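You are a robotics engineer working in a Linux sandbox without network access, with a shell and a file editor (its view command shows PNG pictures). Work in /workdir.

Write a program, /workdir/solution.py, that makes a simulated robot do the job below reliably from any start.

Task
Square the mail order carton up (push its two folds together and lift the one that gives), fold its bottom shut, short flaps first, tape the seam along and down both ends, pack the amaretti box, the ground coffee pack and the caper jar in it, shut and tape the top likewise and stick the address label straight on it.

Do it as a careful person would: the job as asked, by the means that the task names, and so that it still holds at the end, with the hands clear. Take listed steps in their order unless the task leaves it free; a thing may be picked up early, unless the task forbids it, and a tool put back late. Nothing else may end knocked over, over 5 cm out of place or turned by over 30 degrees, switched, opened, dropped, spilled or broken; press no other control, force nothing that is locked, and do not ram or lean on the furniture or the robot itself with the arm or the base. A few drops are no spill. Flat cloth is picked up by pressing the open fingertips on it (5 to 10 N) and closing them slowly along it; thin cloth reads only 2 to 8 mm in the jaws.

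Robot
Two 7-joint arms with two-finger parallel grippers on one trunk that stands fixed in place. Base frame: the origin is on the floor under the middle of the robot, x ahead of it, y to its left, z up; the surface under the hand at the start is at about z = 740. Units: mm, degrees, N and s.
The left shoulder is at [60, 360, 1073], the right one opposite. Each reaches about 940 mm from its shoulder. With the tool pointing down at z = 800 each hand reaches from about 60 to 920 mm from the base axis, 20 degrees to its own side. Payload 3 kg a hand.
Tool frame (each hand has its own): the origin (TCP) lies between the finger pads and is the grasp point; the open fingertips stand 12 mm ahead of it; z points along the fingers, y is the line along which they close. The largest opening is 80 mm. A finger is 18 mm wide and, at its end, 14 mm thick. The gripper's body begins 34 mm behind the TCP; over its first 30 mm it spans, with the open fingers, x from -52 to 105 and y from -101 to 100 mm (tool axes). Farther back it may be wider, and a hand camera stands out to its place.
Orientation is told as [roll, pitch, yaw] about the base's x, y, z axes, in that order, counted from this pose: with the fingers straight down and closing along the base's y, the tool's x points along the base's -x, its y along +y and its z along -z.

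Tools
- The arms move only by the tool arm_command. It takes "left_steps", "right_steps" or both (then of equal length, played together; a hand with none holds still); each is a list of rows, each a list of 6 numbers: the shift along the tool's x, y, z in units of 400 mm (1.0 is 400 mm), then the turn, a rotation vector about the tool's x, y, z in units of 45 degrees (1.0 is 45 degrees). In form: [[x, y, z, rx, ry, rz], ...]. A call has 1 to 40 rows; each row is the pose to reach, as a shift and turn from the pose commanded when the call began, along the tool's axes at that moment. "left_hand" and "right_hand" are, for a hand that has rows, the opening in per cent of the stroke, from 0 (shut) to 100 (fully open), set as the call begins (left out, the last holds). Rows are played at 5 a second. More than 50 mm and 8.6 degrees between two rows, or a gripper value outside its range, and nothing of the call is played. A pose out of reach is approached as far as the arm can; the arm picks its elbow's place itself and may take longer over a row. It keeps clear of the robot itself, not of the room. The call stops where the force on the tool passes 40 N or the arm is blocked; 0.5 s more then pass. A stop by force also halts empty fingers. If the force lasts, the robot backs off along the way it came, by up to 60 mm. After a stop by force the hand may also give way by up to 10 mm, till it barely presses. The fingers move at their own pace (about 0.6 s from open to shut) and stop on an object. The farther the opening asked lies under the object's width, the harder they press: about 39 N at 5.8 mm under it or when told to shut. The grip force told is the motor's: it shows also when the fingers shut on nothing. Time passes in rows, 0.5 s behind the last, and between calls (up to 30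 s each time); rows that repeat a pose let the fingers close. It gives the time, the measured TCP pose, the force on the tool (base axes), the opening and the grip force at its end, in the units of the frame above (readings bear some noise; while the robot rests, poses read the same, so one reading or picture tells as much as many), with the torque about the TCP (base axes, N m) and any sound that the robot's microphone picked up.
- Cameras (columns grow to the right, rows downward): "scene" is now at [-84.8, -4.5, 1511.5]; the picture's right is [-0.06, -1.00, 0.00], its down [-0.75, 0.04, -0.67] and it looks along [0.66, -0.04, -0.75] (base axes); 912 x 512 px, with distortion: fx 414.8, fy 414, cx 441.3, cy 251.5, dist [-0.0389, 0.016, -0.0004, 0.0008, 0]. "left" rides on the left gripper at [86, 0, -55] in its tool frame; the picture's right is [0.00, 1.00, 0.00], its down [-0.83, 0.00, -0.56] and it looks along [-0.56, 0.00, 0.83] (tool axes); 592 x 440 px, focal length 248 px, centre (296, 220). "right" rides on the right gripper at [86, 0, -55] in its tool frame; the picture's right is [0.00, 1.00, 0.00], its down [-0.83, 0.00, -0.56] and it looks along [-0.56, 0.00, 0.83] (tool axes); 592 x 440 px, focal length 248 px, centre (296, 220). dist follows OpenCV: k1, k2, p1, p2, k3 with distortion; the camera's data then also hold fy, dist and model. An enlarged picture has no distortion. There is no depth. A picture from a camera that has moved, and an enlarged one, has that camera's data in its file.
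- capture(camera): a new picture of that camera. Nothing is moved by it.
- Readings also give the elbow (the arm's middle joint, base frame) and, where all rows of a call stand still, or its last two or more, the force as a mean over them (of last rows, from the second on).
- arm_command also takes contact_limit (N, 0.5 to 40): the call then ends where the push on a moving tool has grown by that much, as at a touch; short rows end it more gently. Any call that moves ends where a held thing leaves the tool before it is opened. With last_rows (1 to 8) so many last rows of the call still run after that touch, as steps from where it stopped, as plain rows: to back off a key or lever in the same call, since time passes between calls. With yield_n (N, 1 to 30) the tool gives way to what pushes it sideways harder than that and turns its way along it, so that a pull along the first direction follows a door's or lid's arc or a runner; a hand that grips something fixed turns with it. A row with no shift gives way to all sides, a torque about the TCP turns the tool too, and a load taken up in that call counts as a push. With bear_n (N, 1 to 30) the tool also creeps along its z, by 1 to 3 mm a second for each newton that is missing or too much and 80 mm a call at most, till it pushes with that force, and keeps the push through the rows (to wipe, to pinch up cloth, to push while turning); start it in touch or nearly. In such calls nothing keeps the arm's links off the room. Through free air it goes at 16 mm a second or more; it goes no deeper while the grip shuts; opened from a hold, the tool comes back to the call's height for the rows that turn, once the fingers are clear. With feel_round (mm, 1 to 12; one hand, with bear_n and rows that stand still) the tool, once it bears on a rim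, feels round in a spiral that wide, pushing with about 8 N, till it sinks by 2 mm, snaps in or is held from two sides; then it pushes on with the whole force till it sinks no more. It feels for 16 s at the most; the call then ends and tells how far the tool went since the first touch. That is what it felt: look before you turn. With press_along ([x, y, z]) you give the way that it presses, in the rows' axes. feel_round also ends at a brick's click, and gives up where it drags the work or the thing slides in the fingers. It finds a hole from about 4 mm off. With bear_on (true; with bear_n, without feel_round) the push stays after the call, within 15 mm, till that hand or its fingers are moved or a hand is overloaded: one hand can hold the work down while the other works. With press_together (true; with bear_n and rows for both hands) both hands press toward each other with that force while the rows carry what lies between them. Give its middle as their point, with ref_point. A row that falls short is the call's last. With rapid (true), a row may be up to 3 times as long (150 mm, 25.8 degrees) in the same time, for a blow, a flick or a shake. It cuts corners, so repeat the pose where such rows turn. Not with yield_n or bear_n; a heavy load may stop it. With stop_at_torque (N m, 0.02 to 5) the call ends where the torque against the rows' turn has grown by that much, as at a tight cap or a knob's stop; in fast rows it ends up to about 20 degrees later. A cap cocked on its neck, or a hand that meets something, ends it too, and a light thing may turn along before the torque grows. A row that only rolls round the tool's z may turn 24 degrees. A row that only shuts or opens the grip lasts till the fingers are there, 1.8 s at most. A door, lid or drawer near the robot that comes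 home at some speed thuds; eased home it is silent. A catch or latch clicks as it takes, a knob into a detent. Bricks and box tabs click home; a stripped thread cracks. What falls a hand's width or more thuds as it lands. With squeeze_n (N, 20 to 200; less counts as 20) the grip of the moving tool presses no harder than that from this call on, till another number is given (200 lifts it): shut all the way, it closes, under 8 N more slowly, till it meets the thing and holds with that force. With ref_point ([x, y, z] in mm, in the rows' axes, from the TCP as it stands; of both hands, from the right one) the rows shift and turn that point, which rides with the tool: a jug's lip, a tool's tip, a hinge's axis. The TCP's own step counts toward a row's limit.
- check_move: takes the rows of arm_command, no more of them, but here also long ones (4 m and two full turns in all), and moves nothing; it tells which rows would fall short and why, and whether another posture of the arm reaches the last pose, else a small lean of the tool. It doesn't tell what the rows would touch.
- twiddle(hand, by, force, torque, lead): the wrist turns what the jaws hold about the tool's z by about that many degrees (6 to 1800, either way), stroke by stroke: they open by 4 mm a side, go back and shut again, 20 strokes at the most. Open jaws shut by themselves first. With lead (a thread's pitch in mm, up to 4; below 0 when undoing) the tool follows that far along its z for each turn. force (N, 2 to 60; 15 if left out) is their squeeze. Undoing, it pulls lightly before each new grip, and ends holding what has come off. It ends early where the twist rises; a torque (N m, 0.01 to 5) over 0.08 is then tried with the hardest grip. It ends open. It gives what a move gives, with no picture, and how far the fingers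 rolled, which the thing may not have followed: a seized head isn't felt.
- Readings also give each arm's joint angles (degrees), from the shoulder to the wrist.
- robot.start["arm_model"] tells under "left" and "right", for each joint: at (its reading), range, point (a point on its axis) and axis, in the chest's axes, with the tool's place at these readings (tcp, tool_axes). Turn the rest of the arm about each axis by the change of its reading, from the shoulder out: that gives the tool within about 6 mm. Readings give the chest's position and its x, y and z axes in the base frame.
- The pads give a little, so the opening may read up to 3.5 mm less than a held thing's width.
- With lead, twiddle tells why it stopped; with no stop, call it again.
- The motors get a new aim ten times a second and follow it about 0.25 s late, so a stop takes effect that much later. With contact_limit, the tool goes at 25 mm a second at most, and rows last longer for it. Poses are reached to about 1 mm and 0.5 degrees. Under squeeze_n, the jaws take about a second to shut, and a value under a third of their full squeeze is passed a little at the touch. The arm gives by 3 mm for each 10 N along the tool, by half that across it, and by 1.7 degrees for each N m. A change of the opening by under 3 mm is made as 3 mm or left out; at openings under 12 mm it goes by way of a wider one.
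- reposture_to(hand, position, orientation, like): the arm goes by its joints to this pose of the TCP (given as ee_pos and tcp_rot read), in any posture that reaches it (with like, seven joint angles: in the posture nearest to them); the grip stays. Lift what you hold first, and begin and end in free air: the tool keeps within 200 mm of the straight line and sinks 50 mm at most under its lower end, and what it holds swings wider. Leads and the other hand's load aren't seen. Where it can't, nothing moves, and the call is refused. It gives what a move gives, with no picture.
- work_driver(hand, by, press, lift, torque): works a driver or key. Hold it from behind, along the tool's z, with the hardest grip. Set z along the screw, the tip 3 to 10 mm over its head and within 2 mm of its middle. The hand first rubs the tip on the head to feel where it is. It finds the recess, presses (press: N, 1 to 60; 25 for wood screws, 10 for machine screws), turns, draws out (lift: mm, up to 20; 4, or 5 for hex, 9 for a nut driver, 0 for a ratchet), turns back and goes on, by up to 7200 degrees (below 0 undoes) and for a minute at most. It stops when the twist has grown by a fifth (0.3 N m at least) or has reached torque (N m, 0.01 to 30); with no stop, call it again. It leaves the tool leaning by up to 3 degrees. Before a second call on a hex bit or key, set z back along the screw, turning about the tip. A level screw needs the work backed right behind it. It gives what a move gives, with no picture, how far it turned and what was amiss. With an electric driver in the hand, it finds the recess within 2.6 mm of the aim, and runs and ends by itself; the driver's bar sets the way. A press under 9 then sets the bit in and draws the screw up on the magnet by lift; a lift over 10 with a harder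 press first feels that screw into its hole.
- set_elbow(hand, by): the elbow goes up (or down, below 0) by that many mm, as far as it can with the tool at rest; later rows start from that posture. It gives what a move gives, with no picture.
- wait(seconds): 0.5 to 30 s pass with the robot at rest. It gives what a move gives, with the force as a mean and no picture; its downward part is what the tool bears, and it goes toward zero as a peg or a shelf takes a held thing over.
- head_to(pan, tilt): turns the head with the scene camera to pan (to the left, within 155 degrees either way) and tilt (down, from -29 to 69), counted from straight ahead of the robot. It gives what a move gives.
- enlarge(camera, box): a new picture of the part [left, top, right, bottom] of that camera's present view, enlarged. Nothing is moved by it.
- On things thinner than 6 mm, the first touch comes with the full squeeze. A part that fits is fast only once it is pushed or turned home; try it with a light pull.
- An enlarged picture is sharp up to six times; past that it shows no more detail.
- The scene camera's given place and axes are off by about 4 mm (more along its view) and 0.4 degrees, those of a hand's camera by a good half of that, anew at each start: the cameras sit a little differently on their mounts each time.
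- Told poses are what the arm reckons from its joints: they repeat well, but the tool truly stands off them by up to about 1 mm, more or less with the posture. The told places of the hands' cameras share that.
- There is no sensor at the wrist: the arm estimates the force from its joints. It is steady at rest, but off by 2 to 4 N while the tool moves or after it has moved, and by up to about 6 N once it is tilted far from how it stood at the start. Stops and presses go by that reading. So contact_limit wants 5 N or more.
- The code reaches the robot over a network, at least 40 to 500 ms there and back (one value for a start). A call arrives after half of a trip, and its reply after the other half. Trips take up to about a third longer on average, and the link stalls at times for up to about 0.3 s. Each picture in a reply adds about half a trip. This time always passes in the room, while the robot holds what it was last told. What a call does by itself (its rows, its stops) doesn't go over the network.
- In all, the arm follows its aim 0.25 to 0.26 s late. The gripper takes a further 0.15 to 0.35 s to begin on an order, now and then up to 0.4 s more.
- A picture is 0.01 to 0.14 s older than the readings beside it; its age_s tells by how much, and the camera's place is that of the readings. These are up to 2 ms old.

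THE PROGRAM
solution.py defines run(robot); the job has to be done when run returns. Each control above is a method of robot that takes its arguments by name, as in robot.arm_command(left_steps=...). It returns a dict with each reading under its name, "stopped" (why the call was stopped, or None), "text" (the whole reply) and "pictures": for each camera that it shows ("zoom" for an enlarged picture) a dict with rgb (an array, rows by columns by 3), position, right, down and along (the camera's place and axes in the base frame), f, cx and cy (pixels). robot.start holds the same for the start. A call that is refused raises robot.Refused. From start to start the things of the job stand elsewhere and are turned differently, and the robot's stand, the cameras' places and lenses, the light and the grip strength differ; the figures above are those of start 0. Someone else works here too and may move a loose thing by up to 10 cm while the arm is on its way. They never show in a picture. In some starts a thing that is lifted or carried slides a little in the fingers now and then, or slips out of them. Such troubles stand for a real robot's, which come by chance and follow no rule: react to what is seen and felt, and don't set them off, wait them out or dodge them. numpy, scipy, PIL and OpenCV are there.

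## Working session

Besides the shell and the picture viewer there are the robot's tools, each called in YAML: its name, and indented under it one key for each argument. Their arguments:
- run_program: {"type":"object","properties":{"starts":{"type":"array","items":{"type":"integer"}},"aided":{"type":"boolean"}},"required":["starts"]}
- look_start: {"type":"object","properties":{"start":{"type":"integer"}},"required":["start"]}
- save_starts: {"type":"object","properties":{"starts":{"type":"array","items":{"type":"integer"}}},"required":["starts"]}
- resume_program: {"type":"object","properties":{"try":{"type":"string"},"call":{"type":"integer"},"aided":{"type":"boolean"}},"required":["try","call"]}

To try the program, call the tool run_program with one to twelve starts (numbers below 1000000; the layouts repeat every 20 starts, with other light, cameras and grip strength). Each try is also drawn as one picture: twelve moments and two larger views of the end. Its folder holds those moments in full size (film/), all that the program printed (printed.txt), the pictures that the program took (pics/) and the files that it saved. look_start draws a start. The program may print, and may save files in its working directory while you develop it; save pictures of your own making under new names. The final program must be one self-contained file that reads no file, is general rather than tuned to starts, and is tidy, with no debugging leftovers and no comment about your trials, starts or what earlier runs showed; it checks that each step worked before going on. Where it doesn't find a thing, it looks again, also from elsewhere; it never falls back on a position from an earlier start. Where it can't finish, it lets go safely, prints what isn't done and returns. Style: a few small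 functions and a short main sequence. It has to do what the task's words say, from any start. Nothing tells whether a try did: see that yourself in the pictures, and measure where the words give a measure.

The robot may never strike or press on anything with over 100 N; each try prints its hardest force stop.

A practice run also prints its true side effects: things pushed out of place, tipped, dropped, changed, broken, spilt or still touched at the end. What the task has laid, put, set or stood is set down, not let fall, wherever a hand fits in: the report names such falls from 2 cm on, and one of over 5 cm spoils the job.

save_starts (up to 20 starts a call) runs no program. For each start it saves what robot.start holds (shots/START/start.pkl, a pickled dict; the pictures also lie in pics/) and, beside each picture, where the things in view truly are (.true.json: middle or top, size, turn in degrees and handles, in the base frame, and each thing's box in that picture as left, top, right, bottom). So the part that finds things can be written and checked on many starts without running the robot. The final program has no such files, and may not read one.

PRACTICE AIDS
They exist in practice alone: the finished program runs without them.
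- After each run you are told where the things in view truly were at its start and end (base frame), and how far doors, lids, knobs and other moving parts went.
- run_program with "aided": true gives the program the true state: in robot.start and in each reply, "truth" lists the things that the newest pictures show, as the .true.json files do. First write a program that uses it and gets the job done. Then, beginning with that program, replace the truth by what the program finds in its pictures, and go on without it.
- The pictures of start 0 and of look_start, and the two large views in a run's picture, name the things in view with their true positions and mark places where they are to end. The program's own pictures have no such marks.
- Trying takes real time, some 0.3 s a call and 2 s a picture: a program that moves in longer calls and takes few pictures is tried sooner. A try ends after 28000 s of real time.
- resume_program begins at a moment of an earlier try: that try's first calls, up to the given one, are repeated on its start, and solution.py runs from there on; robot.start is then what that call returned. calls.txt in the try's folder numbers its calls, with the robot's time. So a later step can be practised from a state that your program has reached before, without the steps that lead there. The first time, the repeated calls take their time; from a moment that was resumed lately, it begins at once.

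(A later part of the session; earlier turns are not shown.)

```bash
cd /workdir; sed -n 1,400p src/e_steps.py
```

```text
# ---------------------------------------------------------------- the goods

def sight_good(robot, bench, name, hand):
    def finder(picture):
        return find_good(picture, name, within(bench.goods[name], 260))
    bench.goods[name] = search(finder, name, robot, hand, Place(*bench.goods[name].xy, -20 * SIDE[hand]), CARRY + 20)


def pick_good(robot, bench, name, hand):
    """Takes one of the goods by its top. Gives the grasp and the TCP's height in it."""
    _, width, height = GOODS[name][1]
    grasp, _ = choose_grasp(bench, name, hand)
    above = within_reach(hand, grasp, CARRY).pose(0, 0, CARRY)
    for way_to_look in ([above, grasp.pose(0, 0, height + 80)], [above]):
        robot.move(hand, *way_to_look, grip=width + 16)
        if seen := find_good(robot.picture(hand), name, within(bench.goods[name], 20)):
            break
    require(seen is not None, f"the {name} has been moved")
    bench.goods[name] = seen
    grasp, _ = choose_grasp(bench, name, hand)
    over_feeder = gap(bench.feeder_points(), grasp, (-20, 20), (-101, 101)) < 8
    up = max(height + TIP - 16, 46 * over_feeder)
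    robot.move(hand, grasp.pose(0, 0, height + 45))
    touched = robot.move(hand, grasp.pose(0, 0, up), step=5, contact_limit=10)
    require(not touched, f"something is in the way of the {name}")
    robot.grip(GOODS[name][2], hand, squeeze_n=20)
    require(robot.holds(hand), f"the fingers missed the {name}")
    return grasp, up


def set_down(robot, hand, place, up):
    robot.move(hand, place.pose(0, 0, up + 15), step=30)
    robot.move(hand, place.pose(0, 0, up), step=4, contact_limit=8)
    robot.grip(robot.read(hand, "opening") + 12, hand)
    robot.shift(hand, 70 * Z, step=12)


@contextmanager
def carrying(robot, bench, name, hand, high):
    """Lifts one of the goods. After a trouble it is put back, or looked for under the hand if it slipped out."""
    grasp, up = pick_good(robot, bench, name, hand)
    lifted = within_reach(hand, grasp, high).pose(0, 0, high)
    try:
        robot.move(hand, grasp.pose(0, 0, up + 30), step=10)
        robot.move(hand, lifted, step=30)
        yield grasp, up
    except Trouble:
        if robot.holds(hand):
            robot.move(hand, offset(robot.aim[hand], (TABLE + high - robot.aim[hand][0][2]) * Z), lifted, step=20)
            set_down(robot, hand, grasp, up)
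        else:
            bench.goods[name] = Place(*robot.aim[hand][0][:2])
        raise


def park_good(robot, bench, name, zones):
    hand, high = choose_hand(bench.goods[name]), CARRY if bench.upright else 140
    sight_good(robot, bench, name, hand)
    place = choose_parking(bench, name, hand, zones)
    with carrying(robot, bench, name, hand, high) as (grasp, up):
        there = Place(place.x, place.y, SIDE[hand] * place.yaw).moved(-grasp.local(bench.goods[name].world(0 * Z))[0])
        robot.move(hand, within_reach(hand, there, high).pose(0, 0, high), step=30)
        set_down(robot, hand, there, up)
    bench.goods[name] = Place(place.x, place.y, wrap(place.yaw, 180))
    robot.rest(hand)


def make_room(robot, bench):
    """Puts aside those goods that the carton would meet, and slides the flat carton to where it can be opened."""
    def in_the_way(name):
        points = good_points(name, bench.goods[name])
        room = choose_grasp(bench, name, LEFT, boxed=True)[1], spare_reach(LEFT, bench.goods[name])
        return min(*room, *(gap(points, *zone) for zone in zones)) < 6

    bench.spot = choose_stand(bench, room_to_pack, yaws=[15])
    bench.taping = choose_stand(bench, room_to_tape, yaws=[16, 20, 24])
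    movable = list(GOODS) * 2
    for tolerance in range(1, 14):
        bench.carton = sight_flat_carton(robot, bench.carton)
        flat = choose_flat_place(bench, tolerance)
        zones = opening_zones(bench.carton, flat) + [(bench.carton, (-188, 188), (-134, 134))]
        zones += [(place, (-190, 190), (-125, 125)) for place in between(flat, Place(*bench.spot.xy, 90), 4)]
        zones += [(bench.taping, (-135, 135), (-135, 135))]
        if waiting := list(filter(in_the_way, movable)):
            name = max(waiting, key=lambda name: choose_grasp(bench, name, LEFT)[1])
            robot.rest(RIGHT)
            attempt(park_good, robot, bench, name, zones)
            movable.remove(name)
        elif flat == bench.carton:
            return
        else:
            slide_flat_carton(robot, bench.carton, flat.moved(yaw=0.15 * (flat.yaw - bench.carton.yaw)))
            bench.carton = flat
    raise Trouble("the flat carton won't slide")


# ---------------------------------------------------------------- setting the carton up

def slide_flat_carton(robot, start, end):
    """Presses on the carton and moves it in small loops, in which it follows the fingers' turn."""
    robot.move(RIGHT, start.pose(-20, 0, 150), start.pose(-20, 0, 40), grip=78)
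    robot.move(RIGHT, start.pose(-20, 0, 10), step=3, contact_limit=6)
    up = robot.aim[RIGHT][0][2] - TABLE
    places = between(start, end, 33)
    loops = [place.pose(-20 + 8 * sin(45 * k), 8 - 8 * cos(45 * k), up) for k, place in enumerate(places)]
    robot.move(RIGHT, *loops[:1] * 5, *loops, step=20, bear_n=10)
    robot.shift(RIGHT, 80 * Z, step=20)


def sight_lying_carton(robot, bench):
    """Tells how far the carton's walls are up."""
    return sight_shape(robot, bench, lying_shape, ([2], [20], [35]), 360)[0]


def push_folds_together(robot, bench):
    """Pushes the two folds together and lifts the right one, till the walls stand."""
    catch = 6.3  # the height at which the right fingertips' edge gets between the two layers

    def at_fold(hand, out, angle, up=0):
        if hand == LEFT:
            lean = np.interp(angle, (35, 50), (10, 24))
            return from_side(frame, hand, 0, out, 0.7 + 9 * sin(lean) + up, lean)
        inward, rise = 152 * (cos(2) - cos(angle)), 152 * (sin(angle) - sin(2))
        return from_side(frame, hand, 0, out - inward, catch + rise + up, 10)

    for _ in range(6):
        bench.carton = sight_flat_carton(robot, bench.carton)
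        frame = bench.carton.moved(yaw=-90)
        robot.both(at_fold, (204, 2, 300), (204, 2, 75), grip=60)
        robot.both(at_fold, (204, 2, 18), step=12)
        robot.both(at_fold, (204, 2), (190, 2), (190, 9), (184, 9), step=2.5)
        robot.both(at_fold, (184, 12), (186, 16), (190, 25), (192, 35), step=6)
        push = (robot.force(LEFT) - robot.read(RIGHT, "ft_force")) @ frame.axes[:, 1] / 2
        if 3 < push < 17:
            break
        robot.both(at_fold, (190, 20), (190, 4), (204, 4), step=6)
        robot.both(at_fold, (215, 4, 300))
        robot.rest(LEFT)
        catch += 0.9 if push > 9 else -0.9
    else:
        raise Trouble("the carton's fold does not give")
    robot.both(at_fold, *[(192, angle) for angle in range(38, 83, 4)], step=11)
    robot.shift(RIGHT, frame.axes @ (0, -12, 12), step=4)
    robot.shift(RIGHT, frame.axes @ (0, -80, 30), step=8)
    robot.shift(LEFT, frame.axes @ (0, 20, 100), step=20)
    robot.rest(LEFT)


def open_carton(robot, bench):
    if sight_lying_carton(robot, bench) < 18:
        push_folds_together(robot, bench)
    require(sight_lying_carton(robot, bench) > 18, "the carton fell flat again")


def stand_carton_up(robot, bench):
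    """Lifts the carton by its upper bottom flap and stands it at the spot, bottom up."""
    shear = sight_lying_carton(robot, bench)
    lying, standing = bench.carton, Place(*bench.spot.xy, 90)
    up = 2 * WIDTH * sin(shear) + 6
    robot.rest(RIGHT)

    def pinch(place, across, up, lean):
        return place.pose(-5, across, up, yaw=180, roll=-lean)

    def way_in(lean):
        return [pinch(lying, 171, up + 54, lean), pinch(lying, 159, up + 9, lean), pinch(lying, 117, up, lean)]

    robot.move(LEFT, pinch(lying, 140, 260, 25), grip=48)
    lean = next((lean for lean in (55, 49) if robot.reaches(LEFT, *way_in(lean))), 43)
    robot.move(LEFT, *way_in(lean), step=12)
    require(robot.grip(0, LEFT, squeeze_n=200) > 1, "the fingers missed the flap")
    back, hanging = -WIDTH * sin(shear), pinch(within_reach(LEFT, lying, 268), 0, 268, 0)
    robot.move(LEFT, pinch(lying, 111, up + 74, lean - 10), hanging, pinch(standing, back, 268, 0), step=12)
    robot.move(LEFT, pinch(standing, back, 249, 0), step=4, contact_limit=8)
    robot.grip(30, LEFT)
    robot.shift(LEFT, 60 * Z, step=15)
    robot.rest(LEFT)
    bench.carton = standing
    sight_carton(robot, bench, 28)


def square_carton(robot, bench):
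    """Shears the carton past square by its short flaps and back, so that it stays square."""
    start, _, _ = sight_carton(robot, bench, 28)
    first = bench.carton
    inset = 15 * cos(start)  # towards the blunt corners, where a finger has room
    aside = np.clip(19 - 41 * sin(start) / cos(start), 3, 9)  # sets the inner fingers midway between the flaps

    def pinch(hand, shear, up, aside=0):
        place = Place(first.x, first.y, first.yaw - (shear - start) / 7)
        flap = place.moved(SIDE[hand] * (LENGTH - 1), 0, shear + 180)
        return flap.pose(SIDE[hand] * inset, SIDE[hand] * aside, up)

    robot.both(pinch, (start, 320, aside), grip=24)
    robot.both(pinch, (start, 285, aside), step=20)
    require(not robot.both(pinch, (start, 243, aside), step=5, contact_limit=8), "a finger met the edge of a flap")
    robot.both(pinch, (start, 243), grip=0)
    require(robot.grip(0, LEFT, RIGHT, squeeze_n=200) > 1, "the fingers missed a short flap")
    robot.both(pinch, *[(shear, 255) for shear in (*np.linspace(start, 140, 20), *np.linspace(135, 90, 9))], step=10)
    robot.both(pinch, (90, 245), step=4)
    robot.grip(30, LEFT, RIGHT)
    robot.both(pinch, (90, 320), step=20)
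    robot.rest(LEFT)
    bench.carton = first.moved(yaw=(start - 90) / 7)
    require(sight_carton(robot, bench)[0] > 76, "the carton did not stay square")


def lift_to_taping_place(robot, bench):
    """Takes the carton by its near long flap and sets it down with its seam pointing at the robot."""
    shear, _, _ = sight_carton(robot, bench)
    robot.rest(RIGHT)
    spring_back = WIDTH * (cos(80) - cos(shear))  # of its walls, once it hangs
    goal = bench.taping
    there = goal.moved(spring_back, yaw=2 - 2 * left_hands_end(goal))  # folding the short flaps turns it back

    def pinch(place, up):
        return place.pose(WIDTH * cos(shear), WIDTH * sin(shear), up, yaw=180)

    robot.move(LEFT, pinch(bench.carton, 320), pinch(bench.carton, 290), grip=30)
    require(not robot.move(LEFT, pinch(bench.carton, 245), step=5, contact_limit=8), "a finger met the edge of a flap")
    require(robot.grip(0, LEFT) > 1, "the fingers missed the long flap")
    robot.move(LEFT, pinch(bench.carton, 263), pinch(there, 263), step=8)
    robot.move(LEFT, pinch(there, 247), step=4, contact_limit=8)
    robot.grip(30, LEFT)
    robot.shift(LEFT, 60 * Z, step=15)
    robot.rest(LEFT)
    bench.carton = goal
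    sight_carton(robot, bench, 80)
    require(within(goal, 15)(bench.carton) and abs(bench.carton.yaw - there.yaw) < 6, "the carton is off its place")


# ---------------------------------------------------------------- flaps

def left_hands_end(box):
    """1 if the left hand reaches the carton's far end, else -1."""
    return 1 if spare_reach(LEFT, box, 189) > -55 else -1


def stroke_short_flaps(robot, bench, deep):
    """Each hand's inner finger strokes one short flap in; deep: far enough for it to stay below level."""
    box = bench.carton

    def stroke(hand, end, up, out=3):
        return from_side(box, hand, left_hands_end(box) * SIDE[hand] * (end + 54), out, bench.rim - 4 + up, 18)

    robot.both(stroke, (100, 130, 150), grip=80)
    robot.both(stroke, (130, 70, 90), (130, 62), (130, 42), step=20)
    inside = [(68, -3), (72, -28), (80, -37), (92, -37)] if deep else [(64, -12)]
    robot.both(stroke, (90, 46), (70, 31), (62, 10), *inside, step=6)
    robot.both(stroke, *[(70, -33), (66, -18)] * deep, (64, 30), step=8)
    robot.both(stroke, (90, 110), (90, 130, 150), step=25)


def on_long_flap(box, hand, rim, fold):
    """The pose that holds that side's long flap folded in so far, pushing from outside."""
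    radius, clear = np.clip(56 - fold / 4, 45, 56), 2 + 9 * abs(cos(40 + fold))
    out, up = WIDTH - radius * sin(fold) + clear * cos(fold), radius * cos(fold) + clear * sin(fold)
    return from_side(box, hand, 0, out, rim + up, 40)


def push_long_flaps(robot, bench, hands, folds, step=6):
    paths = {hand: [on_long_flap(bench.carton, hand, bench.rim, fold) for fold in folds] for hand in hands}
    robot.play(paths, step)


def release_long_flaps(robot, bench):
    push_long_flaps(robot, bench, SIDE, range(80, 19, -10), step=12)
    robot.both(lambda hand: from_side(bench.carton, hand, 0, 130, bench.rim + 120, 40), (), step=20)
    robot.rest(LEFT)
    require(sight_carton(robot, bench, short=90, long=40)[2] > 25, "the long flaps sprang back")


def fold_short_bottom_flaps(robot, bench):
    sight_carton(robot, bench, 80)
    stroke_short_flaps(robot, bench, deep=True)
    robot.rest(LEFT)
    shear, short, _ = sight_carton(robot, bench, short=95)
    require(short > 75 and abs(shear - 90) < 7, "the short flaps did not stay down")


def fold_long_bottom_flaps(robot, bench):
    sight_carton(robot, bench, short=95)
    box, rim = bench.carton, bench.rim
    robot.both(lambda hand: from_side(box, hand, 0, 140, rim + 130, 40), (), grip=80)
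    robot.both(lambda hand: from_side(box, hand, 0, 100, rim + 58, 40), (), step=25)
    push_long_flaps(robot, bench, SIDE, range(0, 93, 4))
    release_long_flaps(robot, bench)


def splay_top(robot, bench):
    """Creases the long top flaps outward, so that a hand can reach into the carton."""
    sight_carton(robot, bench)
    box = bench.carton

    def inside(hand, out, up):
        return from_side(box, hand, 0, out, WALL + up, 25)

    def arc(angle):
        clear = 2 + 9 * abs(cos(angle - 25))
        return WIDTH + 58 * sin(angle) - clear * cos(angle), 58 * cos(angle) + clear * sin(angle)

    robot.both(inside, (170, 150), grip=40)
    robot.both(inside, (130, 130), (52, 100), step=25)
    robot.both(inside, (52, 58), *map(arc, range(0, 106, 5)), step=7)
    robot.both(inside, *map(arc, range(100, 39, -10)), (120, 130), step=15)
    robot.rest(LEFT)
    require(sight_carton(robot, bench, long=-52)[2] < -35, "the long flaps sprang back")


def fold_top(robot, bench):
    """The left hand's body keeps the short flaps down till the first long flap covers them."""
    sight_carton(robot, bench, long=-52)
    box = bench.carton
    stroke_short_flaps(robot, bench, deep=False)

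    def get_under(hand):
        robot.move(hand, from_side(box, hand, 0, 190, 220, 40), from_side(box, hand, 0, 175, 130, 40), step=20, grip=80)

    robot.move(LEFT, box.pose(0, 35, 220, yaw=-90), grip=0)
    robot.move(LEFT, box.pose(0, 35, 130, yaw=-90), step=15)
    robot.move(LEFT, box.pose(0, 35, 74, yaw=-90), step=4)
    robot.rest(RIGHT)
    get_under(RIGHT)
    push_long_flaps(robot, bench, [RIGHT], range(-70, 41, 5))
    robot.move(LEFT, box.pose(0, 45, 100, yaw=-90), box.pose(0, 55, 220, yaw=-90), step=10)
    push_long_flaps(robot, bench, [RIGHT], range(45, 96, 5))
    get_under(LEFT)
    push_long_flaps(robot, bench, [LEFT], range(-70, 96, 5))
    release_long_flaps(robot, bench)


# ---------------------------------------------------------------- tape

GUN_GRIP = (-40, -16, 29)  # where the handle is held, in the lying gun's coordinates
ROLLER = (181, 34, 0)  # from the roller's axis to there: along the handle, and towards the roll
HANDLE_END = (294, 34, 0)


def propped(pose):
    """The pose pitched so that the handle's end lies against the hand, and the gun can't swing in the fingers."""
    return pose[0], pose[1] @ turn(Y, -18)


def handy(gun):
    """The gun's place, or the nearest one at which the hand reaches the front of its handle."""
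    way = gun.world(GUN_GRIP)[:2] - SHOULDER[RIGHT]
    return Place(*(gun.xy - way * max(0, 1 - 830 / np.linalg.norm(way))), gun.yaw)


def sight_gun(robot, near):
    return search(lambda picture: find_gun(picture, within(near, 350)), "tape gun", robot, RIGHT, near.moved(-40), 280)


def grasp_gun(robot, grasp, squeeze=200):
    """Tells how thick the handle is between the fingers."""
    robot.move(RIGHT, offset(grasp, 180 * Z), offset(grasp, 60 * Z), grip=58)
    require(not robot.move(RIGHT, grasp, step=5, contact_limit=12), "something is in the way of the tape gun")
    thickness = robot.grip(0, RIGHT, squeeze_n=squeeze)
    require(18 < thickness < 42, "the fingers missed the tape gun's handle")
    return thickness


def release_gun(robot):
    robot.grip(52, RIGHT)
    robot.shift(RIGHT, 60 * Z, step=15)


def drag_gun(robot, start, end):
    """Slides the gun over the table by the rear of its handle."""
    grasp_gun(robot, propped(start.moved(-85).pose(*GUN_GRIP)))
    robot.shift(RIGHT, np.r_[end.xy - start.xy, 0], step=8)
    release_gun(robot)


def swing_gun(robot, end, there, roll):
    """Lets the gun hang from its handle's end, rolls it about the leaning fingers and lays it there."""
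    def over(nose, slope):
        return there.pose(nose - 285 * cos(slope), -16, 29 + 285 * sin(slope), yaw=roll, pitch=-30)

    robot.move(RIGHT, within_reach(RIGHT, end, 330).pose(0, 0, 330), there.pose(-80, -16, 330), step=15)
    robot.move(RIGHT, *[there.pose(-80, -16, 330, yaw, pitch=-30) for yaw in (0, roll)], step=15)
    robot.move(RIGHT, *[over(-30, slope) for slope in range(80, 34, -5)], over(153, 0), step=8)


def pull_gun_clear(robot, bench, handle):
    """Drags the gun away from the carton, by that part of its handle where the hand has most room."""
    def room(grasp):
        wrist = 160 - abs(wrap(grasp.yaw - MID_YAW[RIGHT]))
        return min(body_room(bench.carton_points(), grasp), spare_reach(RIGHT, grasp) + 25, wrist)

    grasp = max((handle.moved(along, yaw=yaw) for along in range(-45, 46, 10) for yaw in (0, 180)), key=room)
    require(room(grasp) > 0, "the tape gun lies too close to the carton")
    grasp_gun(robot, grasp.pose(0, 0, 26), squeeze=20)
    robot.shift(RIGHT, (-40, -130, 0), step=8)
    bench.stray_gun = Place(*bench.stray_gun.xy + (-40, -130), handle.yaw)


def sight_stray_gun(robot, bench):
```

```bash
cd /workdir; sed -n 400,800p src/e_steps.py; cat src/f_main.py
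```

```text
def sight_stray_gun(robot, bench):
    """Gives the handle's place and tells if the gun lies on its plate."""
    def finder(picture):
        handle = find_gun_handle(picture, within(bench.stray_gun, 350))
        return handle and (handle, find_gun(picture, within(handle, 190)) is not None)

    for _ in range(2):  # the second look is from over the handle, which may slope
        viewpoint = Place(*bench.stray_gun.xy, wrap(bench.stray_gun.yaw, 180, 20)).moved(-70)
        handle, on_plate = search(finder, "tape gun", robot, RIGHT, viewpoint, 280)
        bench.stray_gun = handle.moved(87)
    return handle, on_plate


def right_stray_gun(robot, bench):
    """Brings the gun that slipped out round till it lies free and on its plate, nose ahead."""
    for _ in range(4):
        handle, on_plate = sight_stray_gun(robot, bench)
        end, backward = Place(*handle.moved(-45).xy, wrap(handle.yaw, 180, 20)), abs(wrap(handle.yaw - 20)) > 90
        if min(body_room(bench.carton_points(), grasp) for grasp in (end, handle.moved(45))) < 15:
            pull_gun_clear(robot, bench, handle)
        elif on_plate and not backward:
            return
        elif grasp_gun(robot, end.pose(0, 0, 23), squeeze=20) > 28:  # it stands on edge
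            homeward = -np.sign(end.local((*SHOULDER[RIGHT], 0))[1])
            robot.move(RIGHT, end.pose(0, 0, 65), end.pose(0, 0, 65, roll=40 * homeward), step=6)
        else:
            bench.stray_gun = Place(*handy(bench.gun).xy, -30)
            swing_gun(robot, end, bench.stray_gun, 180 * (on_plate == backward))
        release_gun(robot)
        robot.rest(RIGHT)


def take_gun(robot, bench):
    place = sight_gun(robot, bench.stray_gun or bench.gun)
    if not bench.stray_gun:
        bench.gun = place
    if handy(place) != place:
        drag_gun(robot, place, handy(place))
        place = sight_gun(robot, handy(place))
    grasp_gun(robot, propped(place.pose(*GUN_GRIP)))
    require(shows_handle(robot.picture(RIGHT), place), "the tape gun has been moved")


def return_gun(robot, bench):
    grasp = propped(handy(bench.gun).pose(*GUN_GRIP))
    robot.move(RIGHT, offset(grasp, 130 * Z), offset(grasp, 30 * Z))
    robot.move(RIGHT, grasp, step=4, contact_limit=10)
    release_gun(robot)
    bench.stray_gun = None
    if handy(bench.gun) != bench.gun:
        drag_gun(robot, handy(bench.gun), bench.gun)
    robot.rest(RIGHT)


@contextmanager
def using_gun(robot, bench):
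    """Lifts the tape gun and lays it back, also after a trouble. If it slips out, it is looked for under the hand."""
    take_gun(robot, bench)
    try:
        robot.shift(RIGHT, 70 * Z, step=10)
        yield
        return_gun(robot, bench)
    except Trouble:
        if robot.holds(RIGHT):
            robot.shift(RIGHT, (0, -150, 120), step=20)
            return_gun(robot, bench)
        else:
            bench.stray_gun = Place(*robot.aim[RIGHT][0][:2])
        raise


def hold_long_flaps(robot, bench):
    """The left hand straddles the seam and wipes both long flaps down; the right one looks from the side."""
    box, rim = bench.carton, bench.rim
    robot.move(LEFT, box.pose(-70, 0, rim + 130), box.pose(-70, 0, rim + 85), grip=80)
    robot.move(LEFT, box.pose(-70, 0, rim + 56), step=6)
    for fold in range(50, 91, 10):
        out, up = WIDTH - 60 * sin(fold) + 2 * cos(fold), 60 * cos(fold) + 2 * sin(fold) + TIP - 3 * (fold == 90)
        robot.move(LEFT, box.pose(-70, 0, rim + up), step=4, grip=2 * out)
    robot.move(RIGHT, box.pose(30, -170, rim + 190, yaw=90))
    picture, shut = robot.picture(RIGHT), carton_shape(90, 90, 90, bench.upright)
    seen, _, match = picture.fit(picture.carton_mask(bench.upright), lambda: shut, box)
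    require(match > 0.75 and distance(seen.xy, box.xy) < 15, "the long flaps did not go down")


class Roller:
    """Leads the gun's roller round the carton: its places are (along, up from the top, the handle's tilt, across)."""

    def __init__(self, robot, box, rim):
        self.robot, self.box, self.top = robot, box, rim + 2
        self.felt = np.zeros(3)  # the carton's offset from where it was seen, in its own axes

    def pose(self, along, up, tilt, across=0):
        return self.box.pose(*self.felt + (along, across, self.top + up), yaw=-90, roll=90, pitch=-tilt)

    def grasp(self, place):
        return propped(offset(self.pose(*place), tool=ROLLER))

    def reaches(self, *places):
        """Tells if the arm gets there, with the handle's end clear of the arm's own column."""
        ends = [offset(self.pose(*place), tool=HANDLE_END)[0][:2] for place in places]
        return distance(ends, SHOULDER[RIGHT]).min() > 78 and self.robot.reaches(RIGHT, *map(self.grasp, places))

    def roll(self, *places, step=4):
        self.robot.move(RIGHT, *map(self.grasp, places), step=step)

    def push(self, place, outward):
        """Goes there and tells the carton's push, from the wrist's force and torque together."""
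        self.roll(place)
        way = self.box.axes @ outward
        lever = np.cross(self.pose(*place)[0] - self.robot.aim[RIGHT][0], way) / 1000
        force, torque = self.robot.read(RIGHT, "ft_force"), self.robot.read(RIGHT, "ft_torque")
        return (force @ way + 50 * torque @ lever) / (1 + 50 * lever @ lever)

    def press(self, outward, clear, give, *places):
        """Creeps up to a face from so far off, then goes deeper from place to place till it presses firmly.
        give is how far the gun yields in the hand for a newton."""
        self.felt += clear * outward
        pushes = []
        while len(pushes) < 4 or pushes[-1] < np.mean(pushes[:3]) + 2:
            require(len(pushes) < 20, "the roller does not meet the carton")
            self.felt -= 1.5 * outward
            pushes.append(self.push(places[0], outward))
        for place in places:
            self.felt -= give * np.clip(np.mean(pushes[:3]) + 5.5 - pushes[-1], 0, 2.2) * outward
            pushes.append(self.push(place, outward))


def run_tape(robot, box, rim):
    """Rolls tape up the far end, along the seam and down the near end, and cuts it."""
    roller = Roller(robot, box, rim)
    roller.roll((40, 80 - rim, 45, -280), (40, 50, 30, -230), (110, 45, 10, -60), (140, 25, 0), step=30)
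    roller.roll((140, -48, 0), step=12)
    roller.press(X, 17, 1.6, *[(116, up, 0) for up in (-48, -48, -48, -48, -48, -38, -27, -15)])
    roller.roll((116, 0, 0), (117, 7, 3), (114, 14, 6))
    roller.felt *= 0
    roller.roll((103, 20, 10))
    roller.press(Z, 12, 0.7, *[(along, 10, 10) for along in (103, 103, 103, 103, 97, 91, 85)])
    roller.roll((70, 9, 10), step=5)
    robot.shift(LEFT, 30 * Z, step=5)
    robot.shift(LEFT, box.axes @ (0, 170, 60), step=25, grip=80)
    roller.roll((-80, 9, 12), step=5)
    robot.move(LEFT, from_side(box, LEFT, 30, 82, rim + 53, 40))
    robot.move(LEFT, from_side(box, LEFT, 30, 52, rim + 18, 40), step=10)
    robot.move(LEFT, from_side(box, LEFT, 30, 52, rim + 1, 40), step=2)
    roller.roll((-116, 10, 11), (-124, 14, 11), (-136, 11, 11), (-136, -4, 15), (-136, -10, 50))
    # The flatter the gun lies, the harder it can press without prising the fingers apart.
    tilt = next((tilt for tilt in (74, 68, 62, 56) if roller.reaches((-149, -9, tilt), (-125, -49, tilt))), 50)
    roller.press(-X, 19, 1, *[(-122, up, tilt) for up in (-9, -9, -9, -17, -25, -33, -41, -49, -49)])
    roller.roll((-122, -50, 42), (-124, -50, 36), (-128, -50, 27))
    robot.shift(RIGHT, box.axes @ (-20, 0, 0), step=4)
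    robot.shift(RIGHT, (-10, -70, 20), step=10)
    robot.shift(LEFT, (0, 20, 30), step=8)
    robot.shift(RIGHT, (0, -150, 60))
    robot.rest(LEFT)


def is_taped(robot, bench):
    """Looks at the strip from above and from beyond each end, where it has to stand out from the wall."""
    sight_carton(robot, bench, short=90, long=90)
    box, rim = bench.carton, bench.rim
    seam, ends = box.world(block(range(-100, 101, 5), (-8, 8), [rim + 4])), []
    covered = robot.picture(RIGHT).shows("tape", seam)
    for end, yaw in ((-1, 0), (1, 180)):
        robot.move(RIGHT, box.pose(end * 110, 0, rim + 150, yaw))
        picture = robot.picture(RIGHT)
        covered |= picture.shows("tape", seam)
        strip, wall = (picture.tones_at(box.world(block([end * 115], (-out, out), range(rim - 12, rim - 32, -2))))
                       for out in (8, 45))
        ends.append(distance(strip[:, :2], wall[:, :2]) > 0.055)
    return min(part.mean() for part in (covered, *ends)) > 0.8


def tape_seam(robot, bench):
    if bench.stray_gun:
        right_stray_gun(robot, bench)
    sight_carton(robot, bench, short=90, long=40)
    robot.rest(RIGHT)
    hold_long_flaps(robot, bench)
    with using_gun(robot, bench):
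        run_tape(robot, bench.carton, bench.rim)
    require(is_taped(robot, bench), "the tape does not cover the seam and both ends")


# ---------------------------------------------------------------- turning over and packing

def quarter_turn(robot, start, end, tip, grasp, axes):
    """Squeezes the carton between the hands at grasp (along and up from its middle) and tips it away from the robot."""
    places = between(start, end, 91)

    def squeeze(hand, angle, clear, lift):
        tipped = places[angle].axes @ turn(Y, angle)
        middle = places[angle].world((middle_height(tip + angle) + lift) * Z)
        return middle + tipped @ (grasp[0], SIDE[hand] * (91.8 + clear), grasp[1]), tipped @ axes[hand]

    robot.both(squeeze, (0, 40, 30), grip=40)
    robot.both(squeeze, (0, 10, 0), step=20)
    robot.both(squeeze, (0, -4, 0), (0, -4, 12), step=3)
    robot.both(squeeze, *[(angle, -4, 12) for angle in range(5, 91, 5)], step=20)
    push = robot.read(LEFT, "ft_force") - robot.read(RIGHT, "ft_force")
    require(push[1] > 5, "the carton slipped from between the hands")
    robot.both(squeeze, (90, -4, 1), (90, 10, 1), step=3)
    robot.both(squeeze, (90, 40, 30), step=25)


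def sight_tipped_carton(robot, bench):
    """Tells how far the carton has been tipped from bottom up: 0, 90 or 180."""
    return sight_shape(robot, bench, tipped_shape, ([90], [180 * bench.upright]), 470)[0]


def turn_over(robot, bench):
    """Tips the carton onto its far end and on onto its bottom; it ends on its spot."""
    tip = sight_tipped_carton(robot, bench)
    box, spot, origin = bench.carton, bench.spot, Place(0, 0)
    if tip < 180:
        robot.both(lambda hand: from_side(box, hand, -68, 170, 290, 40), ())
        if tip < 90:
            near = box.moved(-68)  # the squeeze turns the carton about this point, to where the wrists can follow
            box = Place(near.x, near.y, min(near.yaw, 20)).moved(68)
            axes = {hand: from_side(origin, hand, 0, 0, 0, 82)[1] for hand in SIDE}
            quarter_turn(robot, box, spot, 0, (-68, 75), axes)
            box = bench.carton = spot
        bench.upright = True
        axes = {hand: turn(Y, -90) @ from_side(origin, hand, 0, 0, 0, 78)[1] @ turn(Z, 180) for hand in SIDE}
        quarter_turn(robot, box, spot, 90, (-15.5, 68), axes)
        robot.both(lambda hand: (spot.world((30, SIDE[hand] * 170, 230)), robot.aim[hand][1]), ())
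        robot.both(lambda hand: spot.pose(0, SIDE[hand] * 230, 300), ())
        robot.rest(LEFT)
    require(sight_tipped_carton(robot, bench) == 180, "the carton is not upright")


PACKING = {  # the hand's (along, across, yaw) as it passes the flaps' tips and at the end, and its last height
    "amaretti box": ((-38, 15, -180), (-57, 15, -180), 77),
    "ground coffee pack": ((38, 15, 0), (60, 15, 0), 77),
    "caper jar": ((3, -20, -45), (3, -41, -90), 69),
}


def is_packed(robot, bench, name):
    """Looks into the carton for one of the goods that was last held over it."""
    box, (colour, size, _) = bench.carton, GOODS[name]
    along, across, _ = box.local(bench.goods[name].world(0 * Z))
    if abs(along) > LENGTH or abs(across) > WIDTH:
        return False
    robot.move(LEFT, box.pose(along, across, CARRY, PACKING[name][1][2]))
    floor = box.world(block(range(-100, 101, 4), range(-64, 65, 4), [size[2] + 7]))
    return robot.picture(LEFT).shows(colour, floor).sum() * 4 ** 2 > 0.2 * size[0] * size[1]


def lower_into_carton(robot, bench, name):
    entry, end, low = PACKING[name]

    def at(where, up):
        return bench.carton.pose(*where[:2], up, where[2])

    with carrying(robot, bench, name, LEFT, CARRY):
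        robot.move(LEFT, offset(at(entry, CARRY), 150 * bench.carton.axes[:, 1]), at(entry, CARRY), at(entry, 185))
        robot.move(LEFT, at(entry, 135), at(end, 118), at(end, low), step=5, contact_limit=15)
        require(robot.aim[LEFT][0][2] < TABLE + low + 14, f"the {name} does not go into the carton")
    robot.grip(robot.read(LEFT, "opening") + 9, LEFT, bear_n=12)
    bench.goods[name] = bench.carton.moved(*end[:2])
    robot.shift(LEFT, 60 * Z, step=12)


def pack_good(robot, bench, name):
    if is_packed(robot, bench, name):
        return
    sight_good(robot, bench, name, choose_hand(bench.goods[name]))
    if min(choose_grasp(bench, name, LEFT)[1], spare_reach(LEFT, bench.goods[name])) < -5:
        park_good(robot, bench, name, [(bench.carton, (-130, 130), (-160, 160))])
    robot.rest(LEFT)
    sight_carton(robot, bench, long=-52)
    robot.rest(RIGHT)
    lower_into_carton(robot, bench, name)
    require(is_packed(robot, bench, name), f"the {name} is not in the carton")


def pack_goods(robot, bench):
    robot.rest(RIGHT)
    for name in list(bench.goods):
        attempt(pack_good, robot, bench, name)
        del bench.goods[name]
    robot.rest(LEFT)


def slide_carton(robot, bench, there):
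    """Takes the packed carton between the hands and slides it sideways."""
    def beside(hand, place, out, up):
        return from_side(place, hand, 0, out, up, 25)

    robot.both(beside, (bench.carton, 140, 230), grip=80)
    robot.both(beside, (bench.carton, 105, 90), step=20)
    robot.both(beside, (bench.carton, 86.5, 90), (there, 86.5, 90), (there, 105, 95), step=6)
    robot.both(beside, (there, 140, 230), step=25)
    robot.rest(LEFT)
    bench.carton = there


def push_carton(robot, bench, by):
    """Pushes the packed carton lengthwise by its end."""
    def behind(out, up):
        return from_side(bench.carton.moved(yaw=-90 * np.sign(by)), RIGHT, 0, out, up, 12)

    robot.move(RIGHT, behind(142, 230), grip=80)
    robot.move(RIGHT, behind(142, 100), step=15)
    robot.move(RIGHT, behind(122 - abs(by), 100), behind(142 - abs(by), 100), step=6)
    robot.shift(RIGHT, 130 * Z, step=25)
    bench.carton = bench.carton.moved(by)


def slide_to_taping_place(robot, bench):
    sight_carton(robot, bench, short=90, long=40)
    along = bench.taping.local(bench.carton.world(0 * Z))[0]
    slide_carton(robot, bench, bench.taping.moved(along))
    if abs(along) > 12:
        push_carton(robot, bench, -along)
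    sight_carton(robot, bench, short=90, long=40)
    require(within(bench.taping, 25)(bench.carton), "the carton is off its place")


# ---------------------------------------------------------------- the label

def clear_the_feeder(robot, bench):
    """Pushes the carton to the right as far as the hand needs to get at the label."""
    sight_carton(robot, bench, short=90, long=90)
    for shift in range(0, 200, 10):
        there = bench.carton.moved(0, -shift)
        points = bench.carton_points() - shift * there.axes[:, 1]
        room = min(gap(points, bench.label, (-235, -57), (-50, 50)), gap(points, bench.label, (-150, -57), (-115, 0)))
        if room > 10 or gap(bench.gun_points(), there, (-114, 114), (-78, 78)) < 30:
            break
    if shift:
        slide_carton(robot, bench, there)
        sight_carton(robot, bench, short=90, long=90)


def peel_label(robot, bench):
    def finder(picture):
        return find_label(picture, within(bench.label, 200))
    bench.label = search(finder, "label", robot, RIGHT, bench.label.moved(-40), 270)

    def pinch(along, up):
        return bench.label.pose(along, 0, up, yaw=90, pitch=-40)

    robot.move(RIGHT, bench.carton.pose(-60, -60, 320, yaw=90), pinch(-125, 260), pinch(-115, 150), grip=30)
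    robot.move(RIGHT, pinch(-83, 99), step=15)
    robot.move(RIGHT, pinch(-53, 80), step=4)
    robot.move(RIGHT, pinch(-48, 86), step=3, grip=16)
    robot.move(RIGHT, pinch(-41, 100), step=3)
    robot.grip(0, RIGHT, squeeze_n=20)
    robot.move(RIGHT, pinch(-60, 107), pinch(-82, 130), pinch(-85, 160), step=5)
    robot.move(RIGHT, pinch(-85, 250), step=15)


def lay_label(robot, box):
    """Lays the label lengthwise on the left half of the top, from its far end, which the left hand pins down."""
    def held(along, up):
        return box.pose(along, 36, WALL + up, yaw=90, pitch=-30)

    def pin(out, up):
        return from_side(box.moved(46, 58, -10), LEFT, 0, out, WALL + up, 45)

    robot.move(RIGHT, held(10, 142), step=25)
    robot.move(RIGHT, held(10, 105), held(2, 94), held(-12, 79), held(-26, 60), held(-35, 44), held(-40, 32), step=4)
    robot.move(LEFT, pin(190, 150), pin(85, 80), grip=0)
    robot.move(LEFT, pin(23, 30), pin(0, 18), step=20)
    robot.move(LEFT, pin(0, 5.4), step=3)
    robot.grip(16, RIGHT)
    robot.move(RIGHT, held(-56, 32), step=3)
    with suppress(OutOfReach):
        robot.move(RIGHT, held(-85, 57), step=8)
        robot.move(RIGHT, box.pose(-85, -20, 270, yaw=90), step=25)
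    robot.rest(RIGHT)
    robot.shift(LEFT, 25 * Z, step=8)
    robot.rest(LEFT)


def press_label(robot, label):
    robot.move(RIGHT, label.pose(0, 0, WALL + 90), grip=0)
    for along in (40, 0, -40):
        robot.move(RIGHT, label.pose(along, 0, WALL + 30), step=20)
        robot.move(RIGHT, label.pose(along, 0, WALL + TIP - 1), label.pose(along, 0, WALL + 30), step=3)


def label_on_carton(robot, box):
    robot.move(RIGHT, box.pose(0, 36, 330))
    return find_label(robot.picture(RIGHT), within(box, 90), WALL + 4)


def stick_label(robot, bench):
    if label_on_carton(robot, bench.carton) is None:
        clear_the_feeder(robot, bench)
        peel_label(robot, bench)
        lay_label(robot, bench.carton)
    label = label_on_carton(robot, bench.carton)
    require(label is not None, "the label is not on the carton")
    require(abs(wrap(label.yaw - bench.carton.yaw, 180)) < 8, "the label is not straight")
    press_label(robot, label)
    robot.rest(RIGHT)


# ---------------------------------------------------------------- the job

STEPS = (make_room, open_carton, stand_carton_up, square_carton, lift_to_taping_place, fold_short_bottom_flaps,
         fold_long_bottom_flaps, tape_seam, turn_over, splay_top, pack_goods, fold_top, slide_to_taping_place,
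         tape_seam, stick_label)


def attempt(step, robot, *arguments):
    """Does a step; after a trouble, the hands let go and it begins again with a new look."""
    for _ in range(4):
        try:
            return step(robot, *arguments)
        except Trouble as trouble:
            print(f"{step.__name__}: {trouble}")
            robot.let_go()
    raise GivenUp


def run(controls):
    robot, to_do = Robot(controls), list(STEPS)
    try:
        bench = attempt(survey, robot)
        while to_do:
            attempt(to_do[0], robot, bench)
            to_do.pop(0)
    except GivenUp:
        print("Not done:", ", ".join(step.__name__.replace("_", " ") for step in to_do))
```

```bash
cd /workdir; cat dev.py; cat mk.sh lg.sh lq.sh; ls runs | tail -30; cat off.py
```

```text
# ================================================================ development overlay
import json as _json, pickle as _pickle, time as _time, traceback as _tb
np.set_printoptions(precision=1, suppress=True, linewidth=200)
_log = open('log.txt', 'w')
def _p(*a): print(*a, file=_log, flush=True)
class _Spy:
    def __init__(s, c):
        s.c = c; s.start = c.start; s.n = 0; s.T = {}; s.pics = {}; s.Refused = c.Refused; s.note(c.start); s.n = CALL0; s.last = c.start
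    def note(s, r):
        s.n += 1
        if r.get('pictures'):
            s.now = {t['name'].replace('mail order carton ', ''): t for t in r.get('truth') or []}
            s.T.update(s.now); s.pics[s.n] = s.now
        return r
    def __getattr__(s, name):
        def call(**kw):
            r = s.note(getattr(s.c, name)(**kw))
            if name in ('arm_command', 'wait', 'reposture_to'):
                s.last = r
                hs = [h for h in SIDE if h + '_steps' in kw or h == kw.get('hand')] or list(SIDE)
                fr = [f for f in _tb.extract_stack()[:-1] if f.name not in ('call', 'play', 'move', 'shift', 'both', 'grip', 'force', 'roll', '_pu', 'push_long_flaps', 'carry_good', '__enter__', '__exit__', 'push', '_play', 'press')][-1]
                _p('[%d] %s:%d t=%.0f' % (s.n, fr.name + '-REPOSTURE' * (name == 'reposture_to'), fr.lineno, r['clock']), ' | '.join('%s p%s r%s F%s T%s o%.1f g%d e%d' % (h[0], np.array(r[h + '_ee_pos']), np.array(r[h + '_tcp_rot']).round().astype(int), np.array(r[h + '_ft_force']), (100 * np.array(r[h + '_ft_torque'])).round().astype(int), r[h + '_opening'], r[h + '_finger_force'], r[h + '_elbow'][2]) for h in hs), np.round(r[hs[0] + '_joint angles']).astype(int) if fr.name == 'rest' else '', r['text'].split('clock:')[0].strip()[:200])
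            elif name in ('capture', 'enlarge'):
                _p('[%d] picture %s' % (s.n, kw['camera']), s.carton(s.now), s.gun(s.now))
                d = dict(list(r['pictures'].values())[-1] if name == 'enlarge' else r['pictures'][kw['camera']]); f = 'p%03d_%s' % (s.n, kw['camera'])
                cv2.imwrite(f + '.png', d.pop('rgb')[:, :, 2::-1]); _json.dump(d, open(f + '.json', 'w'), default=lambda v: np.asarray(v).tolist())
            return r
        return call
    def gun(s, T):
        t = T.get('red tape gun')
        return 'gun%s y%d t%d h%s' % (t['centre'], t['yaw'], t['tilt'], t['handles'][0]) if t and t['centre'][2] > 775 else ''
    def carton(s, T):
        o = ['%s=%d' % (''.join(w[0] for w in n.split()), t['now']) for n, t in sorted(T.items()) if 'now' in t]
        if 'left wall' in T and 'right wall' in T:
            a, b = (np.array(T[k]['centre']) for k in ('left wall', 'right wall')); d = a - b
            o.append('C%s yaw %.1f' % ((a + b) / 2, wrap(np.degrees(np.arctan2(d[1], d[0])), 180, 45)))
        elif 'inside' in T: o.append('I%s %s' % (T['inside']['top'], T['inside']['yaw']))
        return ' '.join(o)
_fit = Picture.fit
_search = search
def search(finder, what, robot, hand, near, up):
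    found = _search(finder, what, robot, hand, near, up)
    t = robot.controls.now.get({'label': 'address label', 'tape gun': 'red tape gun', 'flat carton': 'mail order carton'}.get(what, what))
    p = found[0] if isinstance(found, tuple) else found
    e = ''
    if t:
        q = Place(*t['centre'][:2], t['yaw']).moved(75 * (what == 'flat carton')); e = 'err %.1f %.1f %.1f' % (p.x - q.x, p.y - q.y, wrap(p.yaw - q.yaw, 90))
    _p('   saw %s (%.1f %.1f %.1f)' % (what, p.x, p.y, p.yaw), found[1] if isinstance(found, tuple) else '', e, 'match %.2f' % Picture.last_match)
    return found
def _fit2(s, *a, **k):
    r = _fit(s, *a, **k); Picture.last_match = r[2]; Picture.last = r[0]; return r
Picture.fit = _fit2; Picture.last_match = 0
def run(controls):
    spy = _Spy(controls); robot = Robot(spy); t0 = _time.time(); names = [s.__name__ for s in STEPS]; name = 'survey'
    try:
        if FROM:
            d = _pickle.load(open('/workdir/runs/%s/after_%s.pkl' % (FROM[0], FROM[1]), 'rb'))
            P = lambda v: Place(*v) if isinstance(v, tuple) else {k: P(x) for k, x in v.items()} if isinstance(v, dict) else v
            robot.camera_error = d.pop('camera_error', robot.camera_error); d.pop('dropped_gun', None)
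            bench = Bench(**{k: P(v) for k, v in d.items()})
        else: bench = attempt(survey, robot); _p('camera error', robot.camera_error[RIGHT], 'front', bench.front)
        for step in STEPS[names.index(FROM[1]) + 1 if FROM else 0:]:
            name = step.__name__; _p('==', name)
            DO(step, robot, bench)
            U = lambda v: (v.x, v.y, v.yaw) if isinstance(v, Place) else {k: U(x) for k, x in v.items()} if isinstance(v, dict) else v
            _pickle.dump({'camera_error': robot.camera_error, **{k: U(v) for k, v in vars(bench).items()}}, open('after_%s.pkl' % name, 'wb'))
            if name == 'make_room': _p('   spot', bench.spot, 'taping', bench.taping)
            _p('-- done', name, 'at call', spy.n)
            if name == UNTIL: break
        print('reached', name, 'call', spy.n)
    except Exception as e:
        _p(_tb.format_exc()); print('FAILED in', name, 'call', spy.n, repr(e)[:200])
        try: robot.picture('scene')
        except Exception: pass
    _json.dump(spy.pics, open('truth.json', 'w'))
    print('clock', spy.last['clock'], 'real %.0f s' % (_time.time() - t0))
def DO(step, robot, bench): attempt(step, robot, bench) if RETRY else step(robot, bench)
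RETRY = True
_let_go = Robot.let_go
def _lg(s):
    _p('!! TROUBLE', _tb.format_exc().strip().split('\n')[-1][:200]); s.picture('scene'); _let_go(s)
Robot.let_go = _lg
_share = Picture.shows
def _sh(s, c, p):
    v = _share(s, c, p); _p('   shows %s %.2f (%d)' % (c, v.mean(), v.sum())); return v
Picture.shows = _sh
_hold = hold_long_flaps
def hold_long_flaps(robot, bench):
    try: _hold(robot, bench)
    finally: _p('   held at (%.1f %.1f %.1f) match %.2f' % (Picture.last.x, Picture.last.y, Picture.last.yaw, Picture.last_match))
_push = Roller.push
def _pu(s, place, outward):
    v = _push(s, place, outward); _p('   push %.1f at' % v, place, s.felt); return v
Roller.push = _pu
def tape_bottom(robot, bench): tape_seam(robot, bench)
def tape_top(robot, bench): tape_seam(robot, bench)
STEPS = STEPS[:7] + (tape_bottom,) + STEPS[8:13] + (tape_top,) + STEPS[14:]
#!/bin/bash
# mk.sh [until] [from_run after_step]: builds solution.py with the dev overlay
cd /workdir; cat src/[a-f]_*.py > main.py; cat main.py dev.py > solution.py
echo "UNTIL='${1:-}'" >> solution.py
if [ -n "$2" ]; then C=$(grep -- "-- done $3 at" runs/$2/log.txt | awk '{print $NF}'); echo "FROM=('$2','$3'); CALL0=$C" >> solution.py; echo "resume $2 call $C"; else echo "FROM=None; CALL0=0" >> solution.py; fi
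[ -f extra.py ] && cat extra.py >> solution.py
python3 -m py_compile solution.py
#!/bin/bash
# lg.sh run [from_step] [to_step]: compact log
sed -n "/^== ${2:-}/,/^-- done ${3:-zzz}/p" /workdir/runs/$1*/log.txt | grep -v " rest:\| search:" | sed 's/  */ /g; s/\[ /[/g; s/ \]/]/g; s/\. / /g; s/\.\]/]/g; s/ t=[0-9]*//; s/the commanded pose.*//' | cut -c1-230
#!/bin/bash
# lq.sh run from to [width]: lines of a log
grep -v "^  File\|^    \|shows" /workdir/runs/$1*/log.txt | sed 's/  */ /g; s/\[ /[/g; s/ \]/]/g; s/\. / /g; s/ t=[0-9]*//; s/the commanded pose.*//' | sed -n "/^\[$2\]/,/^\[$3\]/p" | cut -c1-${4:-150}
089_start41
090_start100
090_start101
090_start102
090_start103
090_start104
090_start105
090_start106
090_start108
090_start109
090_start110
090_start114
090_start117
091_start100
091_start110
092_start100
093_start102
094_start102
095_start101
095_start107
095_start108
095_start111
095_start112
095_start113
095_start114
095_start115
095_start116
095_start117
095_start118
095_start119
"""offline helpers for plain (no overlay) runs"""
import json, glob, os, numpy as np, cv2
import main as m
from main import *
def pic(run, n, cam=None):
    f = glob.glob('runs/%s/pics/%03d_%s.png' % (run, n, cam or '*'))[0]
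    d = json.load(open(f[:-4] + '.json')); d['rgb'] = cv2.imread(f)[:, :, ::-1]
    if 'f' not in d: d['f'] = d['fx']
    return Picture(d, 'scene' not in f)
def nums(run, cam): return sorted(int(os.path.basename(f)[:3]) for f in glob.glob('runs/%s/pics/*_%s.png' % (run, cam)))
def bench_of(run):
    p = pic(run, [n for n in nums(run, 'scene') if n][0], 'scene')
    front, left, _ = find_table(p)
    on = lambda q: front < q.x < front + 620 and -1000 < q.y < left
    rough = find_flat_carton(p, on)
    r = [n for n in nums(run, 'right') if n]
    a, b = [c for c in (find_flat_carton(pic(run, n, 'right'), within(rough, 200)) for n in r[:4]) if c][:2]
    carton = Place(*(a.xy + b.xy) / 2, a.yaw)
    rays = [q.world(8 * Z) - p.origin for q in (rough, carton)]
    err = np.cross(*rays) / np.prod(np.linalg.norm(rays, axis=1))
    p.axes = p.axes @ Rotation.from_rotvec(err).as_matrix().T
    goods = {n: find_good(p, n, lambda q: on(q) and q.y > carton.y) for n in GOODS}
    be = Bench(*find_table(p), carton, find_gun(p, lambda q: on(q) and q.y < carton.y), find_label(p, on), goods)
    be.spot = choose_stand(be, room_to_pack, yaws=[15]); be.taping = choose_stand(be, room_to_tape, yaws=[16, 20, 24])
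    return be
def fake(run, step, call, **kw):
    """writes the pickle and log line that a dev resume needs"""
    import pickle
    b = bench_of(run); p = pic(run, [n for n in nums(run, 'scene') if n][0], 'scene')
    r = [n for n in nums(run, 'right') if n]
    a, c = [c for c in (find_flat_carton(pic(run, n, 'right'), within(b.carton, 200)) for n in r[:4]) if c][:2]
    ce = {LEFT: np.zeros(3), RIGHT: np.r_[a.xy - c.xy, 0] / 2 @ DOWN}
    for k, v in kw.items(): setattr(b, k, v)
    U = lambda v: (v.x, v.y, v.yaw) if isinstance(v, Place) else {k: U(x) for k, x in v.items()} if isinstance(v, dict) else v
    pickle.dump({'camera_error': ce, **{k: U(v) for k, v in vars(b).items()}}, open('runs/%s/after_%s.pkl' % (run, step), 'wb'))
    open('runs/%s/log.txt' % run, 'w').write('-- done %s at call %d\n' % (step, call)); print(ce, b.gun)
```

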